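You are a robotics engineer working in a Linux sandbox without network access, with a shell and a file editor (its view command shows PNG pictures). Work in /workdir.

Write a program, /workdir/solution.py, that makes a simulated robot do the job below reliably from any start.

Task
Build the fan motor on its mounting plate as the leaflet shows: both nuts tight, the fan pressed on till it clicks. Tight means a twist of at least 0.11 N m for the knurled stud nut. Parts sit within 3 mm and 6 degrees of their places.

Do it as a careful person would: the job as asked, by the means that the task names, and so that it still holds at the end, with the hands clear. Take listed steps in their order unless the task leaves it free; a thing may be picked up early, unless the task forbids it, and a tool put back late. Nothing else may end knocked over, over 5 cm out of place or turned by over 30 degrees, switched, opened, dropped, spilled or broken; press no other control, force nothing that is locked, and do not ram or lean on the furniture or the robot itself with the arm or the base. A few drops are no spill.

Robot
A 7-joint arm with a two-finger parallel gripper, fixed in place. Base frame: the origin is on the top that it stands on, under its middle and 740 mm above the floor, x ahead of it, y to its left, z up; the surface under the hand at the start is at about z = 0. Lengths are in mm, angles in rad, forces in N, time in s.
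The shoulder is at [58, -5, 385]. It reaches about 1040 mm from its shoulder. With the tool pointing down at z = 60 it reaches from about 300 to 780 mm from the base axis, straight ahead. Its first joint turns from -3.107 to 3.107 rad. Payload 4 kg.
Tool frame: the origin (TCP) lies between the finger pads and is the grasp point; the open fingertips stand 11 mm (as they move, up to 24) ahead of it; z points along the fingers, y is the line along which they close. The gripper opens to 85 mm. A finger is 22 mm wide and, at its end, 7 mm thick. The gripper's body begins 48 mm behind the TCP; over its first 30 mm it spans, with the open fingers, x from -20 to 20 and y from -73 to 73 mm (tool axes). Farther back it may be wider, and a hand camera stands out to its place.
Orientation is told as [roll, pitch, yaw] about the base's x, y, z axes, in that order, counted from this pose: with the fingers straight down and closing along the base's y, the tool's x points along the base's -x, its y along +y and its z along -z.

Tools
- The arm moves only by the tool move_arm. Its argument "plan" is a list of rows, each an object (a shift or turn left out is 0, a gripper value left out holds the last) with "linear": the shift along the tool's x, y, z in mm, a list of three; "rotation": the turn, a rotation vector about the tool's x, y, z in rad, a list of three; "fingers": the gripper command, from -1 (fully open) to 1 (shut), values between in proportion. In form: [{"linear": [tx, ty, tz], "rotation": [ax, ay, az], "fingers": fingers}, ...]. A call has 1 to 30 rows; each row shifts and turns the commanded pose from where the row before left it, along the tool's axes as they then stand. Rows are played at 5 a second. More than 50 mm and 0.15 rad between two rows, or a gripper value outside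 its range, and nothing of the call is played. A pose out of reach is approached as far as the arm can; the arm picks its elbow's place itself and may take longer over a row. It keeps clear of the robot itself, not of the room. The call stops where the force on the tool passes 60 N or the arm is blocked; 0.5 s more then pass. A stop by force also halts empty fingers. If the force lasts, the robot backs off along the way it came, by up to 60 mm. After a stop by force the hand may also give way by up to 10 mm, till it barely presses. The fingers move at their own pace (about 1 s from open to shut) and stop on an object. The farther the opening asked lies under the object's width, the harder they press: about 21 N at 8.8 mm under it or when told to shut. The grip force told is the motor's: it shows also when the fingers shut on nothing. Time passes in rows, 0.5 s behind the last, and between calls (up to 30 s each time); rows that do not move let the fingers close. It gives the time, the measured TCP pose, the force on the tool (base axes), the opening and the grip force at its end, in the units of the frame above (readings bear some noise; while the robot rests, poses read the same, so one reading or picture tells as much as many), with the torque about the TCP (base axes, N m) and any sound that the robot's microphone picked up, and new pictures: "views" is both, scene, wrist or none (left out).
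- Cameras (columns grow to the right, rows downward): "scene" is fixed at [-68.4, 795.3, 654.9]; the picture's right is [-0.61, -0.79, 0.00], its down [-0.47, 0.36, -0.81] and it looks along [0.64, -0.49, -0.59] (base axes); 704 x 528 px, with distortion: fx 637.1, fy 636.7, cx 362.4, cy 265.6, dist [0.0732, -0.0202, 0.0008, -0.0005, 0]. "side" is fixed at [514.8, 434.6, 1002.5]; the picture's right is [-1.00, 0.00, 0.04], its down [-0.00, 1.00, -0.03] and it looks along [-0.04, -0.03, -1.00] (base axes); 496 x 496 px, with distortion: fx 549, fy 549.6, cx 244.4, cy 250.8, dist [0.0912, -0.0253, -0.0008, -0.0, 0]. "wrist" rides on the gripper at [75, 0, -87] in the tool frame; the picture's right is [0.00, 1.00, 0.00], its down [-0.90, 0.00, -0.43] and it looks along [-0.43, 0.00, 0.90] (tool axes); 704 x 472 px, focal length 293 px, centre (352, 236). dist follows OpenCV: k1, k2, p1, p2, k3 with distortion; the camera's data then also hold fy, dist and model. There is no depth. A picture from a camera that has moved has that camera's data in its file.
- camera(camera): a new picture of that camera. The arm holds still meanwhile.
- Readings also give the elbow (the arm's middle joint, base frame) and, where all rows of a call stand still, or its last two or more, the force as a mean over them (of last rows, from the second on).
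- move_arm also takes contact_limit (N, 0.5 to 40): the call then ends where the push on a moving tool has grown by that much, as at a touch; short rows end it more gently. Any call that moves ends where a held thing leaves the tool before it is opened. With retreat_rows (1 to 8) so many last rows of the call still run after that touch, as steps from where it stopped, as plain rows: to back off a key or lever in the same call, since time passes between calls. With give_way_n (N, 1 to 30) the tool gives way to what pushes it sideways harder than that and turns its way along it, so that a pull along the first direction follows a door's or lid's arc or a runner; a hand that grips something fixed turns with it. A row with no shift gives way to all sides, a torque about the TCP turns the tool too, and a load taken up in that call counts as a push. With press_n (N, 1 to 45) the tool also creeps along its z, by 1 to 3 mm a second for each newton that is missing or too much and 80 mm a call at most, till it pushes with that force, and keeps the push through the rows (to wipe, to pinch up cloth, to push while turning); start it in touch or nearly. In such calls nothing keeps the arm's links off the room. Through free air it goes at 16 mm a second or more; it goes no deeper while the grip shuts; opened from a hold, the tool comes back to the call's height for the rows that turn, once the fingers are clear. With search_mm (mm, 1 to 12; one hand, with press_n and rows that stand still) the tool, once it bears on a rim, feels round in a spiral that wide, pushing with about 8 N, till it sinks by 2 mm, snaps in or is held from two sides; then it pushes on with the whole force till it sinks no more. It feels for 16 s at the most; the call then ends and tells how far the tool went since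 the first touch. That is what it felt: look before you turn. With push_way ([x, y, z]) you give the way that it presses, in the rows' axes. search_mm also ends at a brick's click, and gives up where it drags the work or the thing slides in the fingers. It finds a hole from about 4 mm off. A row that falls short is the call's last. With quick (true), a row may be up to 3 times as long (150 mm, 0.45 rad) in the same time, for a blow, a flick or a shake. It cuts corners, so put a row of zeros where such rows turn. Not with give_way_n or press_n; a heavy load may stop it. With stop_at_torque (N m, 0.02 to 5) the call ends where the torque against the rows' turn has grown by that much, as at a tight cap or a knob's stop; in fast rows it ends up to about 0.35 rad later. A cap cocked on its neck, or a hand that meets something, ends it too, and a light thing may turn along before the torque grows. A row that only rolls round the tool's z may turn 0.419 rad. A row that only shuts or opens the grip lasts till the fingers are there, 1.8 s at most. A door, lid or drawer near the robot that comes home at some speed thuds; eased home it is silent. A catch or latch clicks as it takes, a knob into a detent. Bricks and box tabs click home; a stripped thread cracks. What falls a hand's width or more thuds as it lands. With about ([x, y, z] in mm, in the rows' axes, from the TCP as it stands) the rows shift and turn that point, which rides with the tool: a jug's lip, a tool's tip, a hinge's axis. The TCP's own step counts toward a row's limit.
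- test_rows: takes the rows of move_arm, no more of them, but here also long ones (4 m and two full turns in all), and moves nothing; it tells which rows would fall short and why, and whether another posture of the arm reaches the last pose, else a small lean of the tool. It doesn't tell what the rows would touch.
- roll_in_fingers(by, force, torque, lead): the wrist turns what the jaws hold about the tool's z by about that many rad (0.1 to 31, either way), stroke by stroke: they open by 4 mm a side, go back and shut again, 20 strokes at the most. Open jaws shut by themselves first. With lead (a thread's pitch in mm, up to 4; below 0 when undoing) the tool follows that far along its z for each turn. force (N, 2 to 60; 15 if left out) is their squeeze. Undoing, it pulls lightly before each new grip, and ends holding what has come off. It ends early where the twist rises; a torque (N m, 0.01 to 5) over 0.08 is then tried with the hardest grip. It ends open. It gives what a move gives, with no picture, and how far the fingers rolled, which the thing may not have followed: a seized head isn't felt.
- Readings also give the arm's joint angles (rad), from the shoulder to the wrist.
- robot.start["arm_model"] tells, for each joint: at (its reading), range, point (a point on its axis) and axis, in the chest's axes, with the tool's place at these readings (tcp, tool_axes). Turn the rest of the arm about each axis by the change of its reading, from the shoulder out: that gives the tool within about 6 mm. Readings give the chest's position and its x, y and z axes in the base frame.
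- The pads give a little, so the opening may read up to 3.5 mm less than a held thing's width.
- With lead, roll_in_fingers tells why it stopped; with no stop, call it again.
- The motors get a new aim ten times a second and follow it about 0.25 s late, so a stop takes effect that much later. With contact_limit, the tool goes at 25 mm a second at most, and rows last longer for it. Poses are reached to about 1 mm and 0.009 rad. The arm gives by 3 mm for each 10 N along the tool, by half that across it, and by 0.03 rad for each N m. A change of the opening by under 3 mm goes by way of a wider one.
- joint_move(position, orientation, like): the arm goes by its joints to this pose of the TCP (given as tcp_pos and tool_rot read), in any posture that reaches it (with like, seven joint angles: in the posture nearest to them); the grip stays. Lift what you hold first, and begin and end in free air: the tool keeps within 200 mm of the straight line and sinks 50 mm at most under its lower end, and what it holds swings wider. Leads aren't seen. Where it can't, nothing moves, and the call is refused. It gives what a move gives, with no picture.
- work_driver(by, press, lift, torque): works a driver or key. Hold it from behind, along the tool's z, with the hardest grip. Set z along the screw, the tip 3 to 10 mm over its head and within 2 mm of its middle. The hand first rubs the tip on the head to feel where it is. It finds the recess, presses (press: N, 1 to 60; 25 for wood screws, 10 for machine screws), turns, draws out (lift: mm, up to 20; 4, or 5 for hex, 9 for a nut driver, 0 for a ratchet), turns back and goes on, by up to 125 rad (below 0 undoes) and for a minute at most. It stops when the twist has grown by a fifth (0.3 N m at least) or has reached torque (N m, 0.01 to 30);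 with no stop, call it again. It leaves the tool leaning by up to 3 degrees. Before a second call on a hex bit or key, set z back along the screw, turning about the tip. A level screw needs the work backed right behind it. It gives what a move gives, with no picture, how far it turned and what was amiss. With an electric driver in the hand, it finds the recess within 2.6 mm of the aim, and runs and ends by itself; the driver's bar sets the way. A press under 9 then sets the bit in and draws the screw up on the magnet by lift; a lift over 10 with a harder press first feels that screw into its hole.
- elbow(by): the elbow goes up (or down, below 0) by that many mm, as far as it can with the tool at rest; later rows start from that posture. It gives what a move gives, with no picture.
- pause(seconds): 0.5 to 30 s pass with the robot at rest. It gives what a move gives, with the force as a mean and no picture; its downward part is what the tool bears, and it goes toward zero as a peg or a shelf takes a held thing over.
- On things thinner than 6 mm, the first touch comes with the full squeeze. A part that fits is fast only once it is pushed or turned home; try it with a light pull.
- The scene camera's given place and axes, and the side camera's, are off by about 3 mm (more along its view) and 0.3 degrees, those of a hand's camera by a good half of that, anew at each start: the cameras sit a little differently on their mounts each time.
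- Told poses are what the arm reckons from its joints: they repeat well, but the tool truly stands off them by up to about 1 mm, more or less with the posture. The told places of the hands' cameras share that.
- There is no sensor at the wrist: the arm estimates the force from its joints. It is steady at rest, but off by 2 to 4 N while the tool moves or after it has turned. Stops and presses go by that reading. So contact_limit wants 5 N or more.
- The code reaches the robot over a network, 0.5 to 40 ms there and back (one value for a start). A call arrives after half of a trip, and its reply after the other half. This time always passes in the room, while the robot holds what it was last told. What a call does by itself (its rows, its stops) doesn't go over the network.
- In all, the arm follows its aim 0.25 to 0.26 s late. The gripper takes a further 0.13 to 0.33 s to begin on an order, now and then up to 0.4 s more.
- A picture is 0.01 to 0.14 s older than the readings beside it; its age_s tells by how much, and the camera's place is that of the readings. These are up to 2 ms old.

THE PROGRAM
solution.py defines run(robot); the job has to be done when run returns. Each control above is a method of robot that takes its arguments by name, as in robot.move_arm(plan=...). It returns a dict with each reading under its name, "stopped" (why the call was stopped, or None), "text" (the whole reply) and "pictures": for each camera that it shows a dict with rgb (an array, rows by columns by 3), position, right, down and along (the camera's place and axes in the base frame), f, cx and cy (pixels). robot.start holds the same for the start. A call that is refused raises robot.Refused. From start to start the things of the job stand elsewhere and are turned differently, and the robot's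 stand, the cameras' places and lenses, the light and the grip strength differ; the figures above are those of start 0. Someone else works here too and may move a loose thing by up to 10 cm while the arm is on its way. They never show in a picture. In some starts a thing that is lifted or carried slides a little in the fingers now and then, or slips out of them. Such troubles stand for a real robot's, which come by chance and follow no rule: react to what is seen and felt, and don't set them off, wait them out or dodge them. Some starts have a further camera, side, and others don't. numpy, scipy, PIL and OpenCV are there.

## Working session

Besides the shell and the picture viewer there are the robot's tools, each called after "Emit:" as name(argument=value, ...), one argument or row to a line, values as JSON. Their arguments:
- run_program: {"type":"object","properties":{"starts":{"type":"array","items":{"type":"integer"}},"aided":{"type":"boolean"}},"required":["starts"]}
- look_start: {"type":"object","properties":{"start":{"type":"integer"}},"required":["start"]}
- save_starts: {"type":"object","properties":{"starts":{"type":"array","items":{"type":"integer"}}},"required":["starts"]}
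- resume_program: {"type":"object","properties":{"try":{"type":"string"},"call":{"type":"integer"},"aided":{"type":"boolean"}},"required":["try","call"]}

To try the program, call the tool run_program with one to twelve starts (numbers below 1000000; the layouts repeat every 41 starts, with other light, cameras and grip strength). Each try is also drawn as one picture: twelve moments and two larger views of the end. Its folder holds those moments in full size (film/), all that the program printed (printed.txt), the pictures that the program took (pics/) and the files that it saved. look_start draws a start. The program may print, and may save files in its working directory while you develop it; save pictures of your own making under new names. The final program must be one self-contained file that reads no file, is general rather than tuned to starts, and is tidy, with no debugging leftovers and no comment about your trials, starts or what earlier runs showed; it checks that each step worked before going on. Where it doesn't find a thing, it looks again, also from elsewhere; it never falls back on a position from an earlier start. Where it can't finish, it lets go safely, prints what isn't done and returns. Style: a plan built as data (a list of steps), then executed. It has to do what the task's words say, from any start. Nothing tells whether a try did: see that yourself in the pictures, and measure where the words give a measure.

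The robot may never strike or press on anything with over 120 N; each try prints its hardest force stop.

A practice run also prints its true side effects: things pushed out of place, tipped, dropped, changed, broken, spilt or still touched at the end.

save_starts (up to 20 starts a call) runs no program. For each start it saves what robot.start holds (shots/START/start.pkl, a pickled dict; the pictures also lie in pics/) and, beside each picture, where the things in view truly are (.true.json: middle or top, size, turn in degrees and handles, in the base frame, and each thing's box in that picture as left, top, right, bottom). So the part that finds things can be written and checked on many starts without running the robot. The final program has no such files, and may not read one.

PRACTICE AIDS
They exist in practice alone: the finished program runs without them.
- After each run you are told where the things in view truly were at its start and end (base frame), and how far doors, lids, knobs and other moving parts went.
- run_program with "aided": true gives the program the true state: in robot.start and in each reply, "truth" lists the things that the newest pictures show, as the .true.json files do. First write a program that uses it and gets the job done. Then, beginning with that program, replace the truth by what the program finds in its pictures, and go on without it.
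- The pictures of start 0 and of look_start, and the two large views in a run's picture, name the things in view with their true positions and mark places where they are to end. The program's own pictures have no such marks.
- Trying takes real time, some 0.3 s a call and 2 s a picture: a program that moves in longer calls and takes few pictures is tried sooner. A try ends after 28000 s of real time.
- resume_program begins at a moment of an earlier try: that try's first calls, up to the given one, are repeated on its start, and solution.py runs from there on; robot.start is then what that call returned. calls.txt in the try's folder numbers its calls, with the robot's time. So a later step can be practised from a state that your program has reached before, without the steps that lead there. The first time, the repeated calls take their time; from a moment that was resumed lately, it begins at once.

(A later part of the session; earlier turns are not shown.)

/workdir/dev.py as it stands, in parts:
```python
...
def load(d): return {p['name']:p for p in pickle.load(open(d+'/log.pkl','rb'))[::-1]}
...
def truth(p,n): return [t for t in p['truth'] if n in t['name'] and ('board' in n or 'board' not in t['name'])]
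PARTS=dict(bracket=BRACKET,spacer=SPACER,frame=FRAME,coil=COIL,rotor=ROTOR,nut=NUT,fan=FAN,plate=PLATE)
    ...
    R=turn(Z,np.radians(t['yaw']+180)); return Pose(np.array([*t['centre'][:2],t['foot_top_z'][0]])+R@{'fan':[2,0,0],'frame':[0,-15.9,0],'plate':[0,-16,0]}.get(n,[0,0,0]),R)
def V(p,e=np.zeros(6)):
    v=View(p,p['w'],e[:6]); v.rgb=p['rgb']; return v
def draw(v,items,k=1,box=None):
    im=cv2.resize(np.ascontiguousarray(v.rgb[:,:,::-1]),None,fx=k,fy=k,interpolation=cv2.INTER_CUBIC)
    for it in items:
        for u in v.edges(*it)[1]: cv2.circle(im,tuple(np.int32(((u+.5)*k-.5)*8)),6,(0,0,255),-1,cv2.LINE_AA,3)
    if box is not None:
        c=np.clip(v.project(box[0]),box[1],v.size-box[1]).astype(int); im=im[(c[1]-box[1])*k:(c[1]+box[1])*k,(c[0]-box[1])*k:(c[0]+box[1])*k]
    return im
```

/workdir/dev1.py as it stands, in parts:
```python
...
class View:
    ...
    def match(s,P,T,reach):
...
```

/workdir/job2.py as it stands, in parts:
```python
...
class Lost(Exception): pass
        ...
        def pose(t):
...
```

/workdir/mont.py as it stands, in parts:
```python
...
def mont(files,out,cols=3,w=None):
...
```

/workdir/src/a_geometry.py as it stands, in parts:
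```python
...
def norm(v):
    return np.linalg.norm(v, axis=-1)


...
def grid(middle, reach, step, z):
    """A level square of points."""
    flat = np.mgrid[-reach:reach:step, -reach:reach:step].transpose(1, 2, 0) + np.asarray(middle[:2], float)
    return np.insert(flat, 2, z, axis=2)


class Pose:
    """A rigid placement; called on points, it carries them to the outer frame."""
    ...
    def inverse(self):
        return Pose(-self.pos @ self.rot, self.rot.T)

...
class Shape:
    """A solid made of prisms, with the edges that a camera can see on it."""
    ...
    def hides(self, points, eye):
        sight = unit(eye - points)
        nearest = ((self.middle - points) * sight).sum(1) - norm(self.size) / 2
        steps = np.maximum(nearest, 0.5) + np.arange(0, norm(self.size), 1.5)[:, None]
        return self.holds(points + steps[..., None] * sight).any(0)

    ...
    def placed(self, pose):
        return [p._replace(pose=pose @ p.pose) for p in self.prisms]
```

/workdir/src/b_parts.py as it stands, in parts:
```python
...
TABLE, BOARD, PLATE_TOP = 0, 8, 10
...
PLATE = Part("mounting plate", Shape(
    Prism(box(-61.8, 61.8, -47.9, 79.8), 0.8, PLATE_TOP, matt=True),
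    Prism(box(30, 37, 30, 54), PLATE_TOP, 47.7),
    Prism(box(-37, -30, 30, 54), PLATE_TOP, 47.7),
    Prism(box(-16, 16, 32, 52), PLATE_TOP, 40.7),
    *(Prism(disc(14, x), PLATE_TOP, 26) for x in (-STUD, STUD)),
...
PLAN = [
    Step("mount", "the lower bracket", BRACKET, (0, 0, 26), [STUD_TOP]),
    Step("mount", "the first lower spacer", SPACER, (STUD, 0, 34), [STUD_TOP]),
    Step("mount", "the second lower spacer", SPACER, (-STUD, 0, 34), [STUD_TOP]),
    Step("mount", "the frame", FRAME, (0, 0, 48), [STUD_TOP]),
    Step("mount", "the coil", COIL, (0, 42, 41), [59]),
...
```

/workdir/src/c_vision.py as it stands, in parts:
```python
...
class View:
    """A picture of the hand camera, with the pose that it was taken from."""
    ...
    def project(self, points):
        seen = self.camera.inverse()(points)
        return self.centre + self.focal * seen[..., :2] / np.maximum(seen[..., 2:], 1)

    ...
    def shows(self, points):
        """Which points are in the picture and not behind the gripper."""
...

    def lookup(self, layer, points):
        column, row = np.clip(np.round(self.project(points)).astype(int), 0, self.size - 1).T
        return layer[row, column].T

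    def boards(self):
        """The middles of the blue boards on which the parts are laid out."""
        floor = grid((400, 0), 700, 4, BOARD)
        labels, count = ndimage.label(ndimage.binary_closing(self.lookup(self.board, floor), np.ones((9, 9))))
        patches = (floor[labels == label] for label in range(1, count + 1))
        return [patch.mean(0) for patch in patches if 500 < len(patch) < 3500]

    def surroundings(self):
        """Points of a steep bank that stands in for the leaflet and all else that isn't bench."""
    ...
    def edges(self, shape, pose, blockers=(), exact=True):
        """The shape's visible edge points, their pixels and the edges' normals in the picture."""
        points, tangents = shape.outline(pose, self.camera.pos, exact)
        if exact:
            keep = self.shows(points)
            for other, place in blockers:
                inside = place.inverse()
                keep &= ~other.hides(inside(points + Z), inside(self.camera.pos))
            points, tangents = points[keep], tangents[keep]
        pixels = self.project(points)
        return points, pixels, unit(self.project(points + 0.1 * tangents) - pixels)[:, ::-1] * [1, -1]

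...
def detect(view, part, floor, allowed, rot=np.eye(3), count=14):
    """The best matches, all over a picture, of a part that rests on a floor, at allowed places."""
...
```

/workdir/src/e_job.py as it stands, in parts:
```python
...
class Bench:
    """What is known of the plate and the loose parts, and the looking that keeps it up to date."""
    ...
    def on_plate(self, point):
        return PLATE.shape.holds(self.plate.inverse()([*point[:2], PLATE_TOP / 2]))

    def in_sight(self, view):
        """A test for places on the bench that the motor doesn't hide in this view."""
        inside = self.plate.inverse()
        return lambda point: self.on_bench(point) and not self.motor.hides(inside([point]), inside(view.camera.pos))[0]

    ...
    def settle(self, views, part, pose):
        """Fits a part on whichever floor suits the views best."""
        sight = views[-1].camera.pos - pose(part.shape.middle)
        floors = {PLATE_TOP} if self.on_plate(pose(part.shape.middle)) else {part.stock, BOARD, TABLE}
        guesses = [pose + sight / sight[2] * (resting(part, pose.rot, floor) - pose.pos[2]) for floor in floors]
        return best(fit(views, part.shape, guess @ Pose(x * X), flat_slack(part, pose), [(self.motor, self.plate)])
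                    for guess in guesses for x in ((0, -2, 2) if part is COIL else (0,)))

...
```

```bash
cd /workdir; cat drop.py mont.py; for s in 15 16 17 18; do echo "== $s"; cat runs/019_start$s/sum.txt; cat runs/019_start$s/printed.txt | head -20; done; ls runs/019_start15
```

```text
def _drop(robot):
    job=Job(robot); arm,bench=job.arm,job.bench; bench.survey()
    rng=np.random.default_rng(int(robot.start['tcp_pos'][0]*10))
    for k,part in enumerate((SPACER,SPACER,NUT,SPACER,ROTOR,NUT,COIL,BRACKET,FAN,FRAME)):
        _S['tag']=f"{k}{part.name.split()[-1]}"
        try:
            if not bench.sighted[part.name]: continue
            bench.sightings=lambda part:(bench.sighted[part.name].pop(0)[1] for _ in range(min(2,len(bench.sighted[part.name]))))
            job.pick(part); p0=arm.tool.pos
            goal=(bench.plate@Pose([0,0,140])@job.held.inverse()).pos
            s=rng.uniform(-.6,1)
            t=Pose(p0+(goal-p0)*max(s,0)+min(s,0)*150*Z,arm.aim.rot)
            arm.go(t); arm.grip(arm.opening+8); robot.pause(seconds=2); arm.rise()
            n=part.name.split()[-1]; before=[x['centre'] for x in _S['truth'] if n in x['name']]
            arm.look(above(t.pos,200),OPEN)
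            T=[x for x in _S['truth'] if n in x['name'] and 'board' not in x['name'] and x['centre'] not in before]
            if not T: print(_S['tag'],'%.2f'%s,'gone'); continue
            x=min(T,key=lambda x:norm(x['centre']-t.pos)); c=np.array(x['centre'])
            print(_S['tag'],'%.2f'%s,'went',int(norm((c-t.pos)[:2])),'rel',(c-bench.plate.pos).astype(int),'tilt',x['tilt'],x['foot_top_z'])
            if bench.on_bench(c): arm.look(above(c),OPEN)
        except (Setback,Failure) as e:
            print(_S['tag'],e); arm.move(arm.aim.at_height(170)); arm.aim=arm.tool; arm.grip(OPEN)
_run=_drop
import sys,cv2,numpy as np
def mont(files,out,cols=3,w=None):
    ims=[cv2.imread(f) if isinstance(f,str) else f for f in files]
    if w: ims=[cv2.resize(i,(w,int(i.shape[0]*w/i.shape[1])),interpolation=cv2.INTER_AREA if w<i.shape[1] else cv2.INTER_CUBIC) for i in ims]
    H=max(i.shape[0] for i in ims);W=max(i.shape[1] for i in ims)
    rows=(len(ims)+cols-1)//cols
    M=np.zeros((rows*H,cols*W,3),np.uint8)
    for k,i in enumerate(ims):
        M[k//cols*H:k//cols*H+i.shape[0],k%cols*W:k%cols*W+i.shape[1]]=i
    cv2.imwrite(out,M)
if __name__=='__main__':
    mont(sys.argv[4:],sys.argv[1],int(sys.argv[2]),int(sys.argv[3]) or None)
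== 15
 cal 0.74 [-1.2  0.1  2.4] [440.2 302.7   0.1] bias [ 0.2 -1.   0.1] [-1.5 -0.3  0.6]
36 0bracket A0.84(0.8 -0.9 0.0) H0.65(1.0 -1.2 0.8)s-0.2 P0.72(0.6 -1.8 F1 118.5 P0.62(0.4 -1.6 S0.93 -0.3
90 1spacer A0.70(0.1 -1.5 0.0) P0.79(0.1 -1.8 S0.43 -1.7
Mounting the first lower spacer: the part slipped out of the fingers.
Mounting the first lower spacer: the arm was held up on its way.
~~~~~~~~~~~~~~~~~~~~~~~~^^^^^^
  File "solution.py", line 1032, in g
    r=f(self,*a,**k)
  File "solution.py", line 957, in mount
    arm.let_go()
    ~~~~~~~~~~^^
  File "solution.py", line 618, in let_go
    self.rise()
    ~~~~~~~~~^^
  File "solution.py", line 601, in rise
    self.go(self.aim.at_height(height))
    ~~~~~~~^^^^^^^^^^^^^^^^^^^^^^^^^^^^
  File "solution.py", line 584, in go
    raise Setback("the arm was held up on its way")
<run_path>.Setback: the arm was held up on its way

== 16
 cal 0.75 [ 0.3 -0.1 -1.2] [440.3 304.4  -0. ] bias [-0.4 -0.7  0.1] [-0.5 -0.  -0.7]
41 0bracket A0.76(0.0 -0.2 0.0) H0.70(-0.1 0.7 -0.1)s-0.5 P0.77(0.8 -0.0 F1 118.5 P0.67(0.6 -0.2 S0.92 -0.7
92 1spacer A0.88(0.2 0.2 0.0) H0.74(0.4 0.6 -0.2)s0.5 P0.76(0.7 -0.0 F1 104.3 P0.81(0.6 -0.1 S0.85 -1.1
133 2spacer A0.84(-0.1 0.9 0.0) H0.76(0.7 0.1 0.7)s-0.8 P0.82(0.9 -0.3 F1 104.7 P0.75(0.8 -0.3 S0.72 0.1
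179 3frame A0.54(-0.2 -0.1 0.0) H0.68(0.0 0.3 0.7)s-0.4 P0.70(0.2 0.9 F1 91.5 P0.55(1.1 -0.2 S0.90 -0.2
221 4coil A0.69(0.3 -0.2 0.0) H0.76(0.3 0.3 0.1)s0.0 P0.71(1.1 -0.3 F1 82.9 P0.59(1.6 -0.6 S0.77 -0.8
256 5rotor A0.15X A0.81(-0.5 0.6 -0.0) H0.68(0.4 -0.1 0.3)s-0.1 P0.73(1.6 -0.2 F1 61.1 P0.70(1.9 -0.1 S0.92 -1.0
325 6spacer A0.88(0.2 0.8 0.0) H0.76(0.5 -0.2 -0.5)s0.4 P0.73(1.0 0.2 F1 73.4 P0.64(0.8 0.0 S0.89 -1.4
365 7spacer A0.79(-0.3 0.2 0.0) H0.76(0.9 -0.1 0.1)s0.1 P0.73(1.4 -0.1 F1 72.7 P0.70(1.9 -0.1 S0.79 -2.7
411 8bracket A0.85(0.2 0.1 0.0) H0.60(0.3 0.4 0.3)s2.6 P0.74(2.1 0.3 F1 60.9 P0.76(1.9 -0.2 S0.80 -1.1
447 9nut A0.16X A0.47X A0.52X A0.36X A0.42X A0.39X A0.33X A0.36X A0.45X A0.41X A0.32X A0.41X
Mounting the first nut: the arm was held up on its way.
Mounting the first nut: the arm was held up on its way.
Mounting the first nut: the arm was held up on its way.
Mounting the first nut: the arm was held up on its way.
Mounting the first nut: the arm was held up on its way.
Mounting the first nut: the arm was held up on its way.
Mounting the first nut: the arm was held up on its way.
Mounting the first nut: the arm was held up on its way.
FAIL it could not be put on its place
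== 17
 cal 0.74 [-1.2 -2.   1.6] [439.3 304.5   0.2] bias [-0.9  0.3  0. ] [ 1.3 -0.  -0.9]
35 0bracket A0.69(-1.0 0.5 0.0) H0.73(-0.6 -0.2 1.1)s-0.7 P0.83(-0.4 0.0 F1 118.4 P0.69(-0.5 -0.0 S0.90 0.0
88 1spacer A0.78(-0.9 0.1 0.0) H0.86(-0.6 -0.2 0.7)s-1.0 P0.84(-0.5 -0.0 F1 104.9 P0.85(-0.5 0.2 S0.83 0.4
130 2spacer A0.77(-0.3 0.1 0.0) H0.85(-0.2 -0.4 -0.0)s-0.5 P0.75(-0.3 0.1 F1 104.6 P0.81(-0.3 0.1 S0.66 -0.4
171 3frame A0.77(-0.4 0.4 0.0) A0.74(-0.7 -0.2 0.0) H0.78(-0.8 -0.1 0.6)s-0.7 P0.67(-0.0 -0.1 F1 93.0 P0.57(0.3 0.1 S0.88 0.1
231 4coil A0.78(-1.2 0.6 0.0) H0.78(-1.5 -0.3 1.5)s-1.0 P0.77(0.5 -0.4 F0 82.9 P0.70(0.5 -0.3 S0.74 -1.0
267 5rotor A0.87(-0.9 -0.1 -0.0) H0.56(-0.8 -0.4 0.8)s-0.8 P0.73(0.1 0.2 F1 59.4 P0.71(0.5 0.1 S0.85 -0.9
312 6spacer A0.81(-0.8 -0.1 0.0) H0.33(-0.7 1.6 -3.1)s0.0 P0.76(-0.5 0.1 F0 71.8 P0.79(-0.3 -0.1 S0.92 -0.3
358 7spacer A0.83(-0.3 -0.1 0.0) H0.85(-0.3 -0.3 0.9)s-0.8 P0.72(0.4 0.2 F1 72.3 P0.58(0.6 0.4 S0.86 -1.7
399 8bracket A0.56(-1.1 0.1 0.0) H0.75(-0.2 0.1 0.4)s-0.7 P0.70(1.1 -0.2 F1 64.6 P0.73(0.4 0.2 S0.85 -0.6
438 9nut A0.70(-0.7 0.4 0.0) H0.63(-1.1 0.2 0.3)s-0.1 P0.48(-0.8 -0.1 F1 45.4 P0.85(-0.1 0.0 S0.93 -0.4
488 10nut_tighten 93.48 92.49 91.96 91.01 90.27 89.25 88.32 88.47
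696 11nut A0.47X A0.79(-0.5 0.5 0.0) H0.58(-0.8 0.2 -0.5)s-0.1 P0.62(-0.7 -0.0 F1 46.8 P0.79(0.3 0.5 S0.84 -1.9
762 12nut_tighten 93.55 92.43 91.59 91.09 90.08 89.39 88.42 88.63
976 13fan A0.71(1.1 -1.7 0.0) H0.75(0.7 -2.1 0.5)s-0.5 P0.84(0.3 0.1 F1 20.3 P0.66(0.5 0.1 S0.75 0.1
1015 14fan_press
Mounting the frame: the part slipped out of the fingers.
== 18
 cal 0.76 [-0.9  2.1 -3.1] [440.1 302.7  -0.3] bias [-0.1 -0.9  0.1] [-1.5  0.6 -0.2]
36 0bracket A0.83(-0.1 -1.2 0.0) H0.68(0.1 -1.6 0.5)s-0.7 P0.83(0.7 -2.0 F1 117.3 P0.72(0.6 -1.7 S0.90 0.0
88 1spacer A0.70(0.2 -0.8 0.0) H0.77(0.5 -1.3 0.3)s-0.7 P0.78(0.2 -1.6 F1 105.3 P0.82(0.4 -1.8 S0.77 0.6
132 2spacer A0.62(0.8 -0.7 0.0) H0.78(0.6 -1.2 -0.6)s-0.1 P0.73(0.5 -2.1 F1 104.0 P0.73(0.3 -1.8 S0.65 -1.7
180 3frame A0.73(-0.2 -1.3 0.0) H0.59(-0.2 -0.8 0.8)s-0.8 P0.84(0.9 -1.5 F1 94.1 P0.59(1.1 -1.7 S0.91 -0.6
225 4coil A0.67(0.2 -1.1 0.0) H0.82(0.5 -1.4 -0.2)s-0.1 P0.78(0.9 -2.1 F1 81.3 P0.59(1.2 -2.2 S0.76 -0.2
261 5rotor A0.87(0.3 -1.3 -0.0) H0.55(0.1 -1.3 0.8)s-0.4 P0.73(1.2 -1.9 F1 61.3 P0.72(1.1 -1.8 S0.92 0.1
308 6spacer A0.78(0.1 -1.6 0.0) H0.82(0.1 -1.3 0.4)s-1.1 P0.75(0.5 -1.6 F1 72.7 P0.72(0.0 -1.7 S0.88 0.5
351 7spacer A0.75(0.3 -1.1 0.0) H0.80(-0.1 -1.9 0.4)s-0.1 P0.74(1.1 -2.1 F1 72.4 P0.60(1.6 -1.7 S0.82 -2.4
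400 8bracket A0.76(0.6 -1.8 0.0) H0.71(0.4 -1.5 -0.4)s0.6 P0.75(1.7 -2.4 F1 63.4 P0.73(1.2 -1.8 S0.84 -1.0
436 9nut A0.07X A0.37X A0.39X A0.49X A0.46X A0.35X A0.45X A0.40X A0.38X A0.45X A0.58X A0.09X A0.38X A0.43X A0.40X A0.35X A0.25X A0.42X A0.27X A0.27X A0.25X A0.81(0.1 -1.1 0.0) H0.64(-0.6 -0.8 -0.1)s0.2 P0.60(0.7 -1.3 F1 46.3 P0.71(0.5 -1.9 S0.89 -0.2
603 10nut_tighten 93.22 92.10 91.50 90.92 89.94 89.06 88.17 88.10
812 11nut A0.79(0.0 -1.3 0.0) H0.53(-0.7 -0.5 -0.5)s0.2 P0.69(-0.0 -1.6 F1 46.6 P0.72(1.1 -2.0 S0.75 -1.9
869 12nut_tighten 93.48 92.54 91.96 91.16 89.98 89.18 88.66 88.80
1082 13fan A0.78(0.3 -0.9 0.0) H0.74(0.3 -1.5 0.2)s-0.2 P0.79(0.6 -1.8 F1 20.9 P0.49(0.6 -1.7 S0.80 -0.0
1122 14fan_press
Mounting the first nut: the arm was held up on its way.
Mounting the first nut: the arm was held up on its way.
Mounting the first nut: the arm was held up on its way.
calls.txt
film
film.png
log.pkl
pics
printed.txt
solution.py
sum.txt
trace.txt
```

View /workdir/start0/pics/000_scene.png

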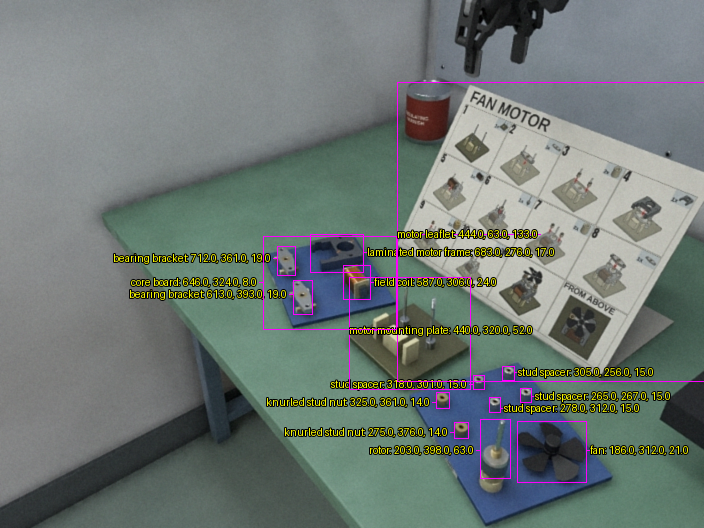

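```bash
cd /workdir; cat > t7.py <<'E'
exec(open('dev.py').read())
ims=[]
for s in (15,16,17,18,19,20):
    L=pickle.load(open(f'runs/019_start{s}/log.pkl','rb'))
    for p in L[4:6]:
        if p['tcp'][0]<450: ims.append(p['rgb'][:,:,::-1])
mont(ims,'v/a.png',2)
for s in range(21,26):
    print(open(f'runs/020_start{s}/printed.txt').read())
E
python3 t7.py
```

```text
0spacer 0.22 went 43 rel [-71  22   6] tilt 180 [0.0, 14.0]
1spacer -0.10 went 56 rel [-166  -11   13] tilt 90 [5.0, 23.0]
2nut 0.33 went 1 rel [-129   51   13] tilt 0 [8.0, 20.0]
3spacer 0.31 went 33 rel [-143  -28   14] tilt 90 [6.0, 23.0]
4rotor 0.07 went 80 rel [-262  -12   25] tilt 82 [1.0, 51.0]
5nut no nut is to be seen where the hand can take it
6coil 0.58 went 130 rel [172 -90  16] tilt 90 [-1.0, 36.0]
7bracket 0.37 went 74 rel [134 110   8] tilt 166 [-1.0, 19.0]
8fan no fan is to be seen where the hand can take it
9frame -0.12 went 15 rel [267 -22  16] tilt 0 [8.0, 26.0]

0spacer -0.18 went 19 rel [-110    1   15] tilt 180 [8.0, 22.0]
1spacer -0.33 went 23 rel [-108  -46   14] tilt 90 [5.0, 23.0]
2nut 0.66 went 1 rel [-42  14  18] tilt 0 [12.0, 24.0]
3spacer 0.43 went 5 rel [-87  -2   7] tilt 0 [0.0, 14.0]
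4rotor 0.78 went 46 rel [-93  36  15] tilt 95 [-10.0, 40.0]
5nut 0.19 went 2 rel [-143   41   14] tilt 0 [8.0, 20.0]
6coil 0.72 went 58 rel [78 49 19] tilt 59 [-1.0, 38.0]
7bracket 0.16 went 33 rel [137 110  13] tilt 15 [0.0, 27.0]
8fan 0.23 went 3 rel [-195  -20   25] tilt 9 [3.0, 46.0]
9frame 0.21 went 13 rel [187 -19  17] tilt 0 [8.0, 26.0]

0spacer -0.08 went 0 rel [-128   28   15] tilt 0 [8.0, 22.0]
1spacer 0.40 went 9 rel [-88 -13   7] tilt 90 [-2.0, 16.0]
2nut 0.44 went 11 rel [-73  61   8] tilt 90 [-1.0, 17.0]
3spacer 0.40 went 92 rel [-80 108   7] tilt 90 [-3.0, 16.0]
4rotor 0.58 went 76 rel [-144  -26   23] tilt 90 [5.0, 40.0]
5nut -0.44 gone
6coil 0.84 went 179 rel [-109 -122   16] tilt 0 [0.0, 32.0]
7bracket 0.84 went 12 rel [21 22 24] tilt 90 [12.0, 36.0]
8fan 0.50 went 107 rel [-63  91  19] tilt 14 [-6.0, 44.0]
9frame 0.66 went 16 rel [85 -1 20] tilt 4 [8.0, 31.0]

0spacer -0.21 went 8 rel [-106  -18   17] tilt 30 [7.0, 27.0]
1spacer 0.63 went 0 rel [-44 -21  19] tilt 0 [12.0, 26.0]
2nut 0.90 went 128 rel [102  53   8] tilt 90 [-1.0, 17.0]
3spacer 0.93 went 0 rel [-10   0  19] tilt 0 [12.0, 26.0]
4rotor 0.67 went 58 rel [-50  71  27] tilt 88 [5.0, 50.0]
5nut the fingers met something beside the part
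7bracket 0.80 went 18 rel [48 20 16] tilt 0 [12.0, 20.0]
8fan 0.73 went 76 rel [-89 -79  16] tilt 7 [-3.0, 35.0]
9frame 0.24 went 34 rel [203  -2  35] tilt 32 [8.0, 62.0]

0spacer -0.59 gone
1spacer the fingers met something beside the part
2nut 0.91 went 24 rel [ 8 12 19] tilt 90 [9.0, 31.0]
3spacer 0.35 went 1 rel [-103    9   14] tilt 0 [8.0, 22.0]
4rotor 0.58 went 72 rel [-127  -30   27] tilt 86 [6.0, 50.0]
5nut the fingers met something beside the part
6coil -0.25 went 2 rel [179 -39  23] tilt 0 [8.0, 40.0]
7bracket -0.02 gone
8fan 0.53 went 38 rel [-91  30  26] tilt 20 [-4.0, 57.0]
9frame -0.26 went 20 rel [281 -44  16] tilt 0 [8.0, 26.0]
```

View /workdir/v/a.png

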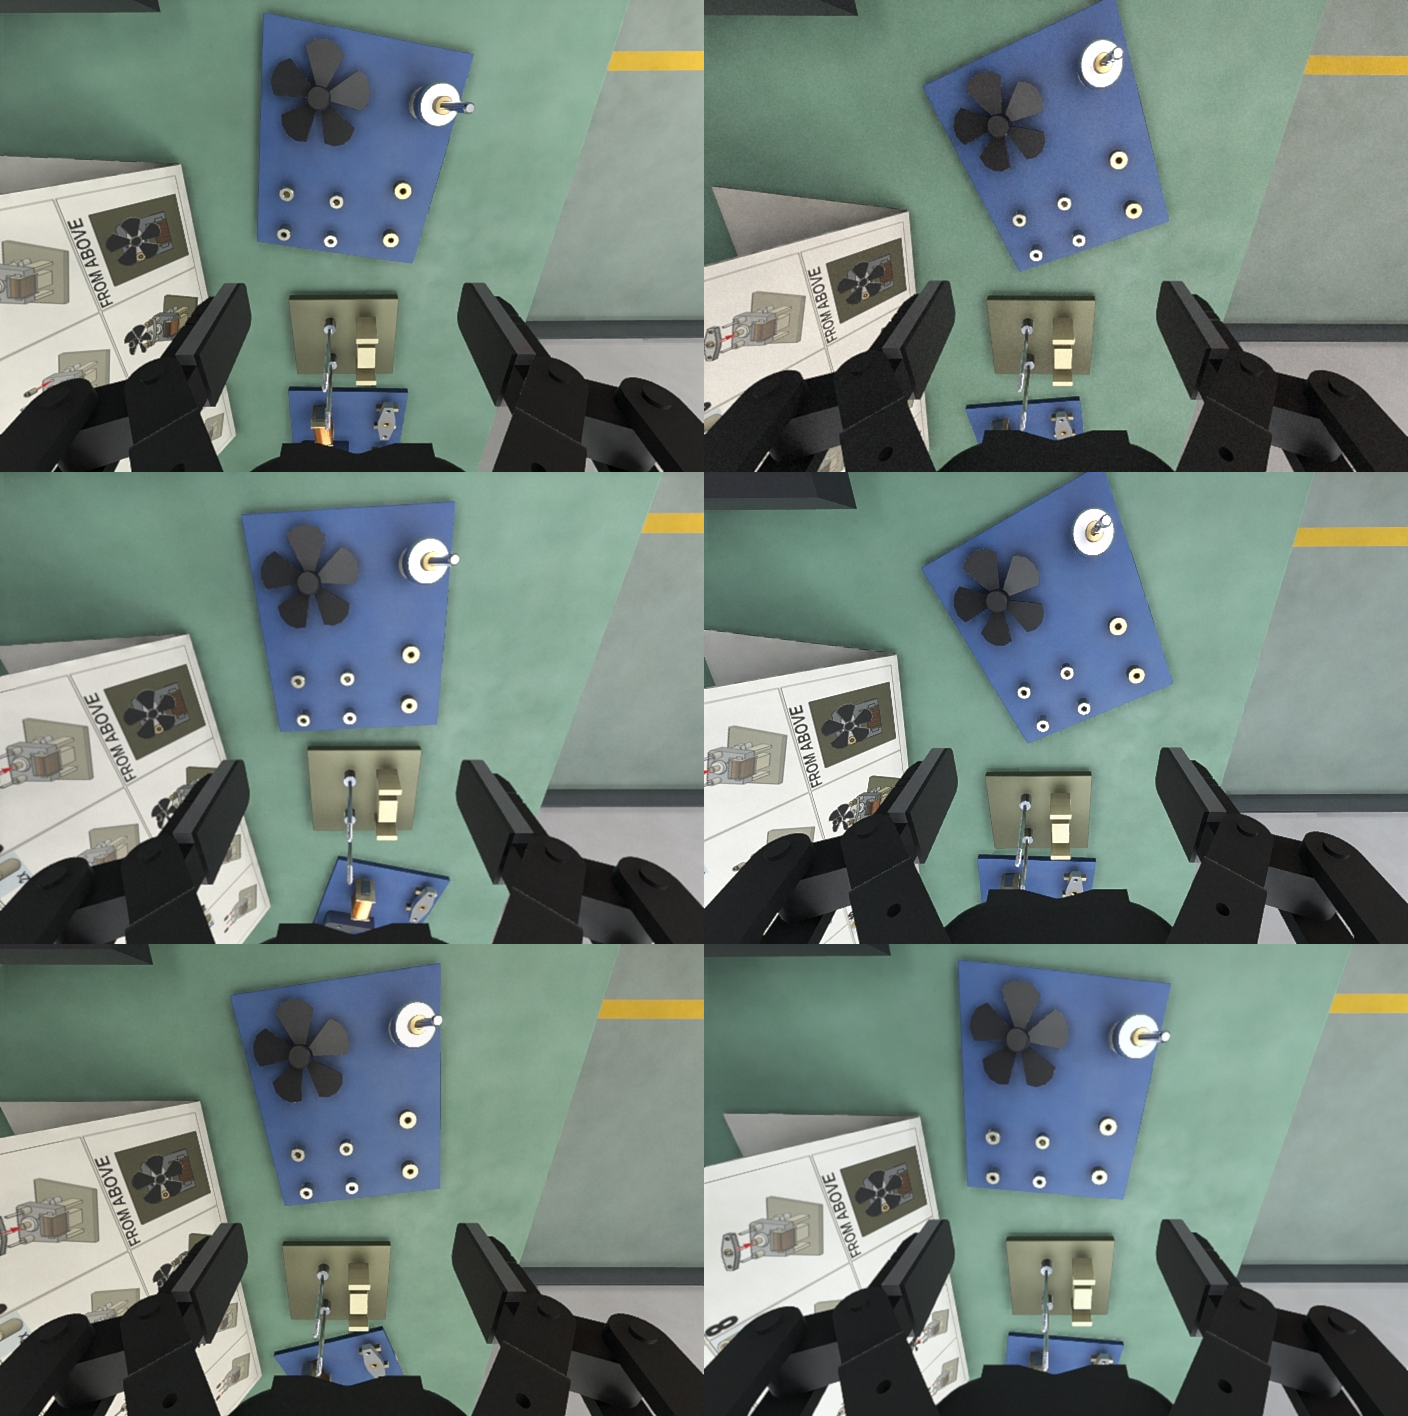

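```bash
cd /workdir; cat > t7.py <<'E'
exec(open('dev.py').read())
import re as _re
D=[]
for s in range(21,26):
    L=pickle.load(open(f'runs/020_start{s}/log.pkl','rb'))
    for line in open(f'runs/020_start{s}/printed.txt'):
        m=_re.match(r'(\d)(\w+) \S+ went \d+ rel \[(.*?)\] tilt (\d+)',line)
        if not m: continue
        P=[p for p in L if p['name'].startswith(m[1]+m[2]+'#')]
        c=np.array(m[3].split(),float)+P[-1]['plate']['pos']
        T=truth(P[-1],m[2]); t=min(T,key=lambda t:norm(c-t['centre']))
        D.append(dict(s=s,tag=m[1]+m[2],n=m[2],t=t,pics=P[-2:] if P[-1]['tcp'][2]<190 else P[-1:]))
pickle.dump(D,open('drops.pkl','wb'))
print(D[1]['t'])
ims=[]
for d in D:
    if d['n'] in('spacer','nut'):
        p=d['pics'][-1]; v=V(p,p['e']); im=draw(v,[],3,(np.array(d['t']['centre']),42)).copy(); cv2.putText(im,f"{d['s']} {d['tag']} {d['t']['tilt']}",(3,14),0,.5,(0,0,255),1); ims.append(im)
mont(ims,'v/a.png',6)
ims=[]
for d in D:
    if d['n'] not in('spacer','nut'):
        p=d['pics'][-1]; v=V(p,p['e']); im=cv2.resize(draw(v,[],2,(np.array(d['t']['centre']),100)),(300,300)); cv2.putText(im,f"{d['s']} {d['tag']} {d['t']['tilt']}",(3,14),0,.5,(0,0,255),1); ims.append(im)
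mont(ims,'v/b.png',5)
E
python3 t7.py
```

```text
{'name': 'stud spacer', 'centre': [273.0, 293.0, 14.0], 'size': [13.0, 13.0, 14.0], 'yaw': 47.0, 'tilt': 90, 'foot_top_z': [5.0, 23.0]}
```

View /workdir/v/a.png

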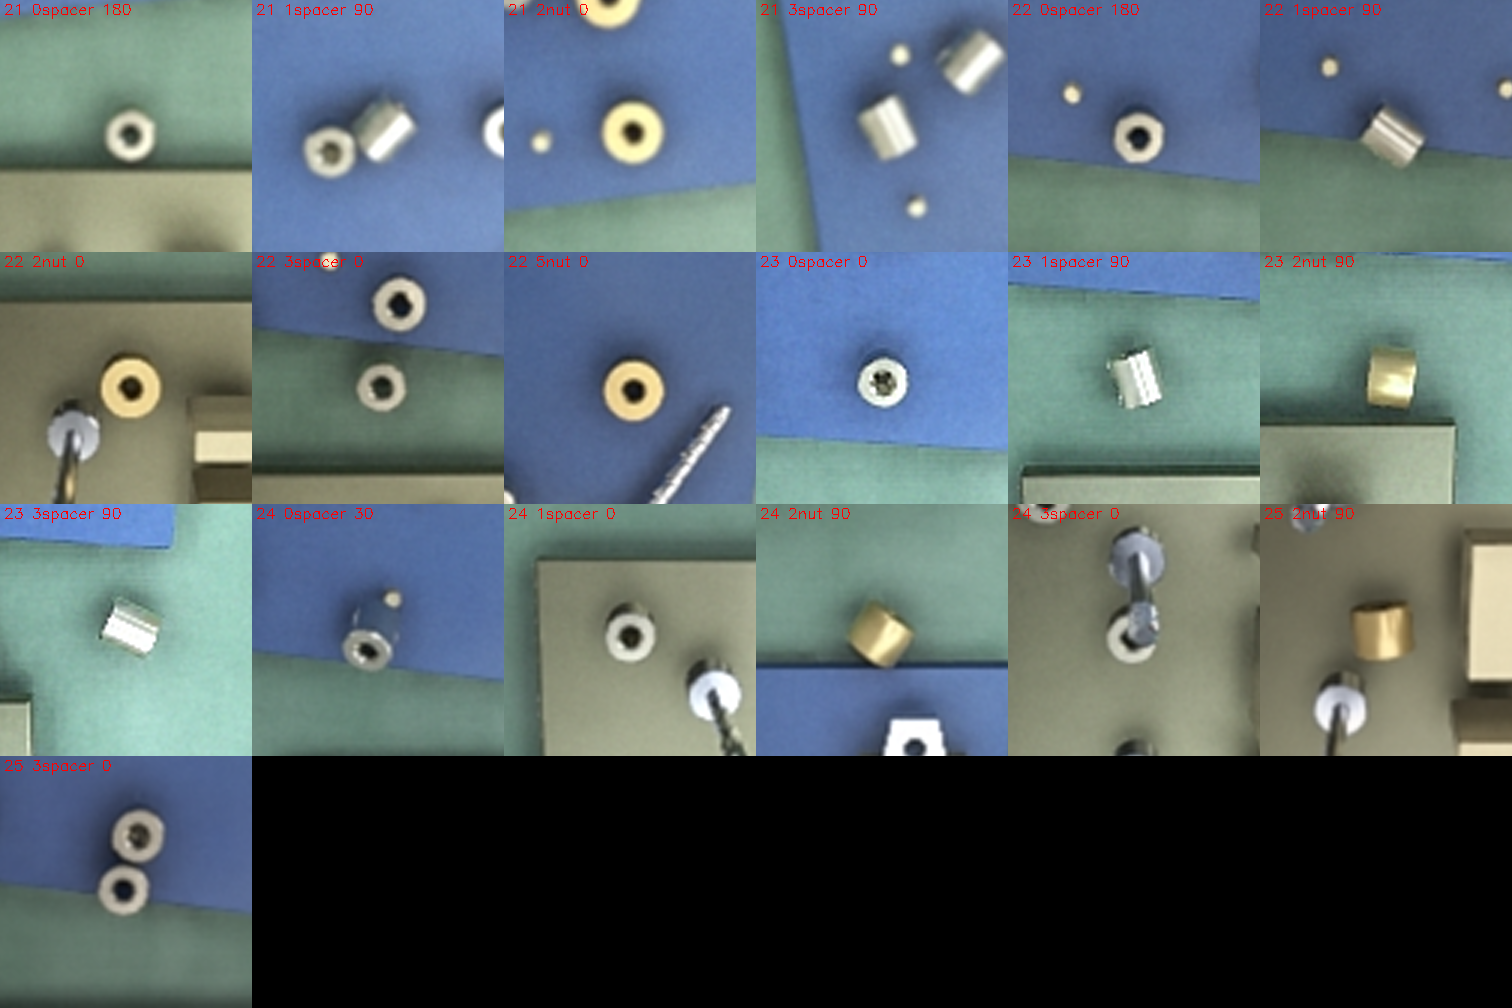

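View /workdir/v/b.png

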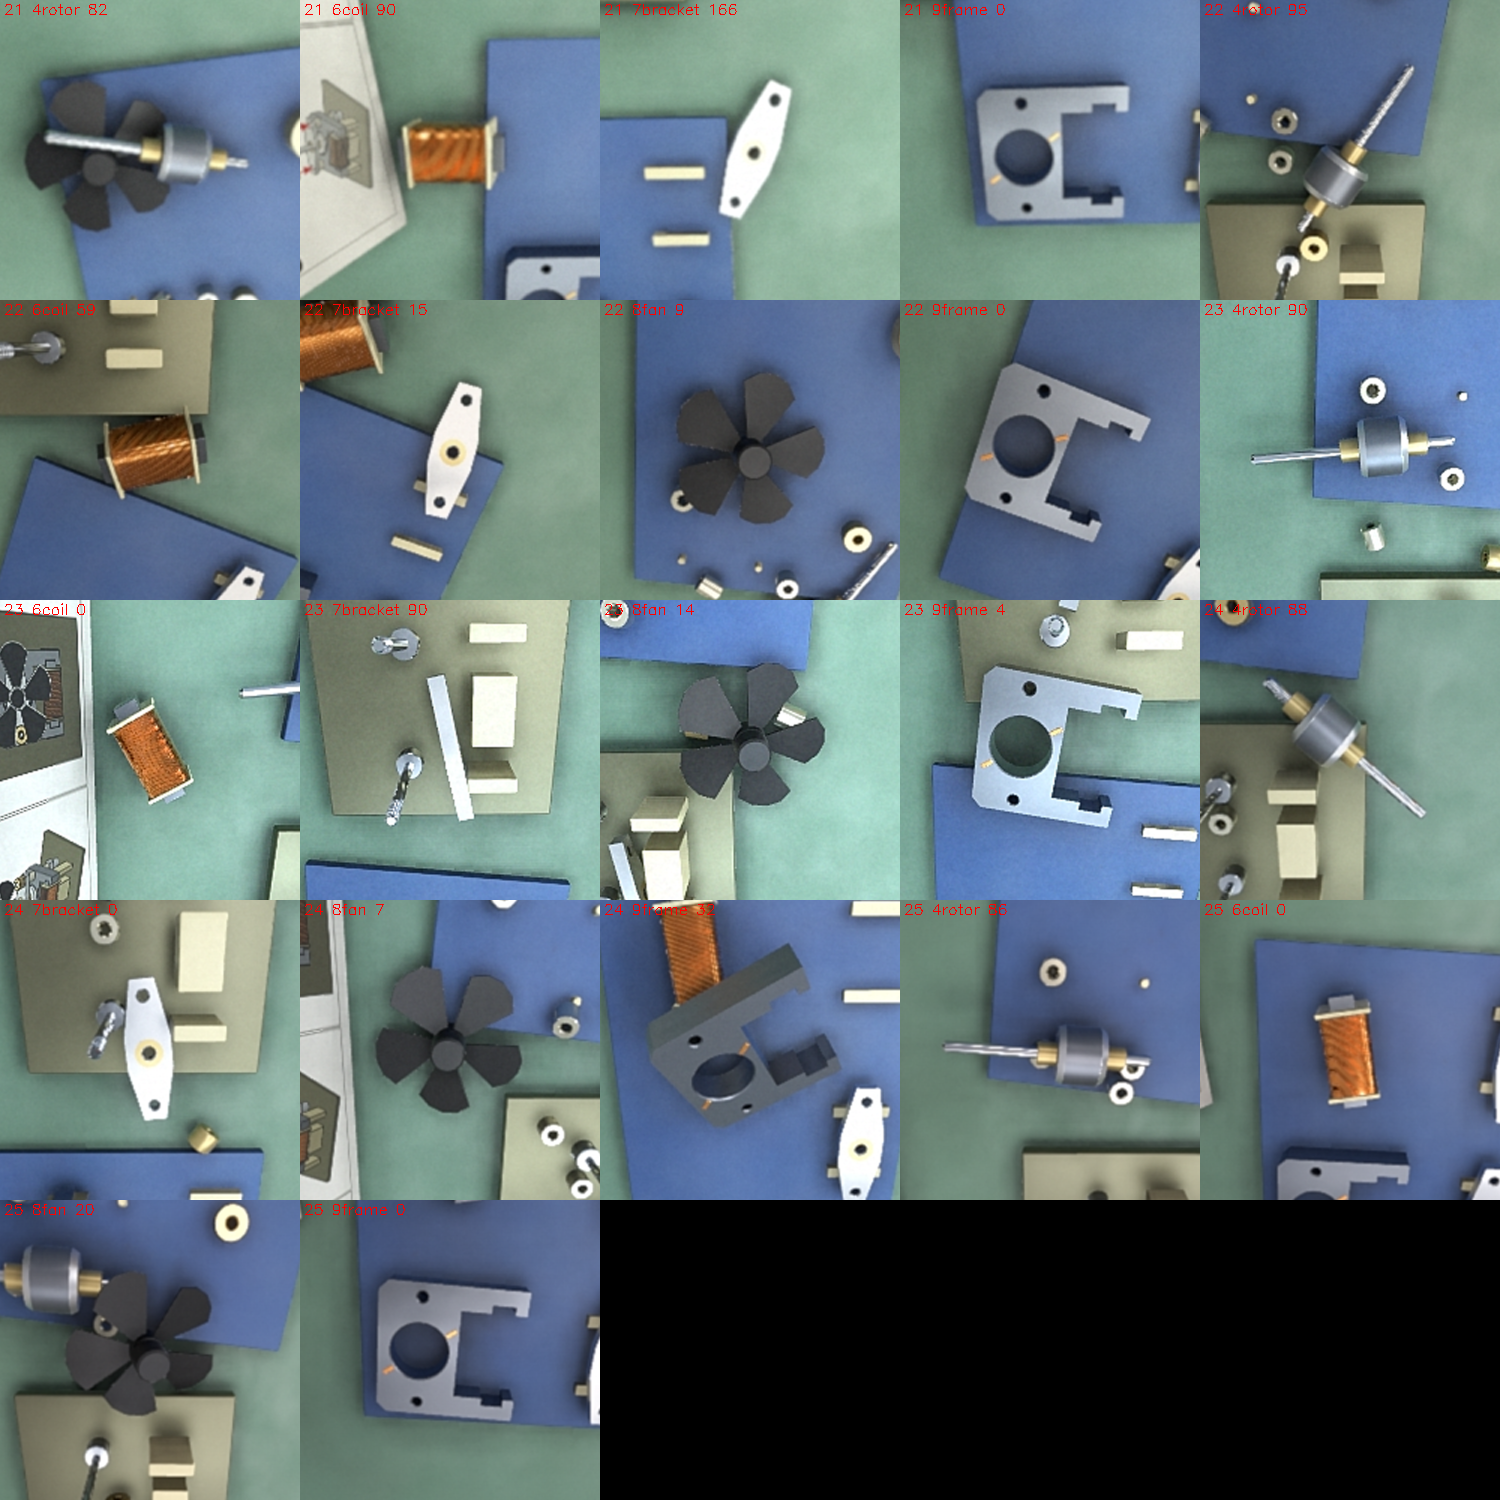

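```bash
cd /workdir; python3 - <<'E'
import re
s=open('src/c_vision.py').read()
s=s.replace('''    def lookup(self, layer, points):''','''    def behind(self, shape, pose, points):
        """Which points a shape hides."""
        inside = pose.inverse()
        return shape.hides(inside(np.reshape(points, (-1, 3))), inside(self.camera.pos)).reshape(np.shape(points)[:-1])

    def lookup(self, layer, points):''')
s=s.replace('''            for other, place in blockers:
                inside = place.inverse()
                keep &= ~other.hides(inside(points + Z), inside(self.camera.pos))
''','''            for blocker in blockers:
                keep &= ~self.behind(*blocker, points + Z)
''')
open('src/c_vision.py','w').write(s)
s=open('dev.py').read()
s=s.replace("def V(p,e=np.zeros(6)):\n    v=View(p,p['w'],e[:6]);","def V(p,e=None):\n    e=p['e'] if e is None else e\n    v=View(p,p['w'],e[:6],p.get('cast',1));")
s+='''
class FakeArm:
    def can_reach(s,*a): return True
def loadrun(d):
    L=pickle.load(open(d+'/log.pkl','rb')); palm=np.mean(L[0]['rgb'][-25:,320:384],axis=(0,1))
    for p in L: p['cast']=np.clip(palm/palm[1],.87,1.12)
    b=Bench(FakeArm()); o=V(L[0]); b.middle=np.array([440,320,0]); b.boards=o.boards(); b.surroundings=o.surroundings(); b.plate=Pose(**L[5]['plate'])
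    return L,b
_MOT={}
def motor_at(k):
    if k not in _MOT: _MOT[k]=Shape(*PLATE.shape.prisms,*[q for s in PLAN[:k] if s.action=='mount' for q in s.part.shape.placed(Pose(s.seat))])
    return _MOT[k]
def stepno(p):
    m=re.match(r'\\d+',p['name']); return int(m[0]) if m and '_' in p['name'] else 0
'''
open('dev.py','w').write(s)
E
cat > t8.py <<'E'
exec(open('dev.py').read())
from multiprocessing import Pool
def job(d):
    L,b=loadrun(d); out=[]
    P=[p for p in L[4:] if p['tcp'][2]>190]
    if '019' in d: P=P[:2]+P[2::max(1,len(P)//5)]
    for p in P:
        v=V(p); b.motor=motor_at(stepno(p))
        for n in ('spacer','nut'):
            part=PARTS[n]
            for g in (part.grip,part.fallen):
                for m in detect(v,part,BOARD,b.in_sight(v),g.rot,count=20):
                    m=b.settle([v],part,m.pose)
                    if m.score>.35: out.append((d,p['name'],n,m.score,m.pose.pos,m.pose.rot))
    return out
t=time.time()
R=sum(Pool(2).map(job,sorted(glob.glob('runs/019_*')+glob.glob('runs/020_*')),1),[])
pickle.dump(R,open('cand.pkl','wb')); print(len(R),time.time()-t)
E
python3 t8.py
```

```text
3102 291.3029305934906
```

```bash
cd /workdir; cat > t9.py <<'E'
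exec(open('dev.py').read())
R=pickle.load(open('cand.pkl','rb')); out=[]; cur=None; pn=None
for d,name,n,score,pos,rot in R:
    if d!=cur: L,b=loadrun(d); cur=d; N={p['name']:p for p in L}
    if (d,name)!=pn: p=N[name]; v=V(p); pn=(d,name); b.motor=motor_at(stepno(p))
    part=PARTS[n]; pose=Pose(pos,rot); c=pose(part.shape.middle)
    pts=grid(c,20,1,c[2]); own=v.behind(part.shape,pose,pts+ (pts-v.camera.pos)*.1); g=v.lookup(v.ground,pts)
    ring=ndimage.binary_dilation(own,iterations=5)&~ndimage.binary_dilation(own,iterations=2)&v.shows(pts)&~v.behind(b.motor,b.plate,pts+(pts-v.camera.pos)*.3)
    ins=(~g[ndimage.binary_erosion(own)]).mean(); rg=(g[ring].sum()+1)/(ring.sum()+1)
    T=truth(p,n); t=min(T,key=lambda t:norm(v.project(np.array(t['centre']))-v.project(c))) if T else None
    ok=t is not None and norm(v.project(np.array(t['centre']))-v.project(c))<5
    other=any(norm(v.project(np.array(t['centre']))-v.project(c))<9 for t in truth(p,'nut')+truth(p,'spacer'))
    lab='T' if ok and (pose.tilt>1)==(45<t['tilt']<135) else 'O' if other else 'F'
    out.append(dict(d=d,name=name,n=n,score=score,ins=ins,ring=rg,lab=lab,fallen=pose.tilt>1,t=t,yaw=np.degrees(np.arctan2(rot[1,2],rot[0,2])),im=draw(v,[(part.shape,pose)],3,(c,25)).copy(),c=c,onp=b.on_plate(c)))
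pickle.dump(out,open('cand2.pkl','wb'))
E
python3 t9.py; cat > t10.py <<'E'
import pickle,numpy as np,cv2
from mont import mont
np.set_printoptions(precision=2,suppress=True,linewidth=200)
O=pickle.load(open('cand2.pkl','rb'))
for n in('spacer','nut'):
  for f in(0,1):
    for lab in 'TOF':
        A=np.array([(o['score'],o['ins'],o['ring']) for o in O if o['n']==n and o['fallen']==f and o['lab']==lab])
        if len(A): print(n,f,lab,len(A),*[np.nanpercentile(A[:,i],[2,10,50,90,100]) for i in range(3)])
F=sorted([o for o in O if o['lab']=='F' and o['ins']>.6 and o['ring']>.7],key=lambda o:-o['score']);print(len(F))
def M(F,fn):
    ims=[]
    for o in F[:40]:
        im=o['im'].copy(); cv2.putText(im,f"{o['n'][0]} {o['score']:.2f} {o['ins']:.2f} {o['ring']:.2f}",(1,12),0,.42,(0,255,255),1); ims.append(im)
    return ims
T=sorted([o for o in O if o['lab']=='T'],key=lambda o:o['score']*min(o['ins']+.2,1)*o['ring'])
mont(M(F,0)+M(T,0),'v/a.png',10)
E
python3 t10.py
```

```text
spacer 0 T 129 [0.51 0.72 0.87 0.95 0.98] [0.79 0.83 0.95 1.   1.  ] [0.48 0.83 1.   1.   1.  ]
spacer 0 O 95 [0.36 0.37 0.42 0.52 0.74] [0.66 0.81 1.   1.   1.  ] [0.63 0.68 0.82 1.   1.  ]
spacer 0 F 521 [0.35 0.36 0.43 0.55 0.69] [0.09 0.49 0.93 1.   1.  ] [0.01 0.03 0.54 1.   1.  ]
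spacer 1 T 19 [0.48 0.49 0.57 0.76 0.8 ] [0.74 0.78 0.94 1.   1.  ] [0.84 0.88 0.99 1.   1.  ]
spacer 1 O 208 [0.41 0.46 0.52 0.6  0.78] [0.79 0.88 0.98 1.   1.  ] [0.78 0.84 0.96 1.   1.  ]
spacer 1 F 471 [0.37 0.4  0.5  0.62 0.83] [0.   0.05 1.   1.   1.  ] [0.   0.1  0.6  0.96 1.  ]
nut 0 T 72 [0.72 0.79 0.92 0.97 0.98] [0.97 0.98 1.   1.   1.  ] [0.94 0.96 1.   1.   1.  ]
nut 0 O 168 [0.36 0.37 0.45 0.51 0.56] [0.64 0.8  0.88 1.   1.  ] [0.57 0.85 1.   1.   1.  ]
nut 0 F 564 [0.35 0.36 0.43 0.6  0.97] [0.08 0.39 0.89 1.   1.  ] [0.   0.06 0.54 0.95 1.  ]
nut 1 T 15 [0.48 0.56 0.68 0.87 0.89] [0.85 0.95 1.   1.   1.  ] [0.76 0.9  0.96 1.   1.  ]
nut 1 O 203 [0.41 0.43 0.52 0.59 0.69] [0.75 0.79 0.95 1.   1.  ] [0.72 0.88 0.99 1.   1.  ]
nut 1 F 637 [0.36 0.4  0.49 0.63 0.82] [0.01 0.09 1.   1.   1.  ] [0.   0.01 0.58 0.95 1.  ]
420
```

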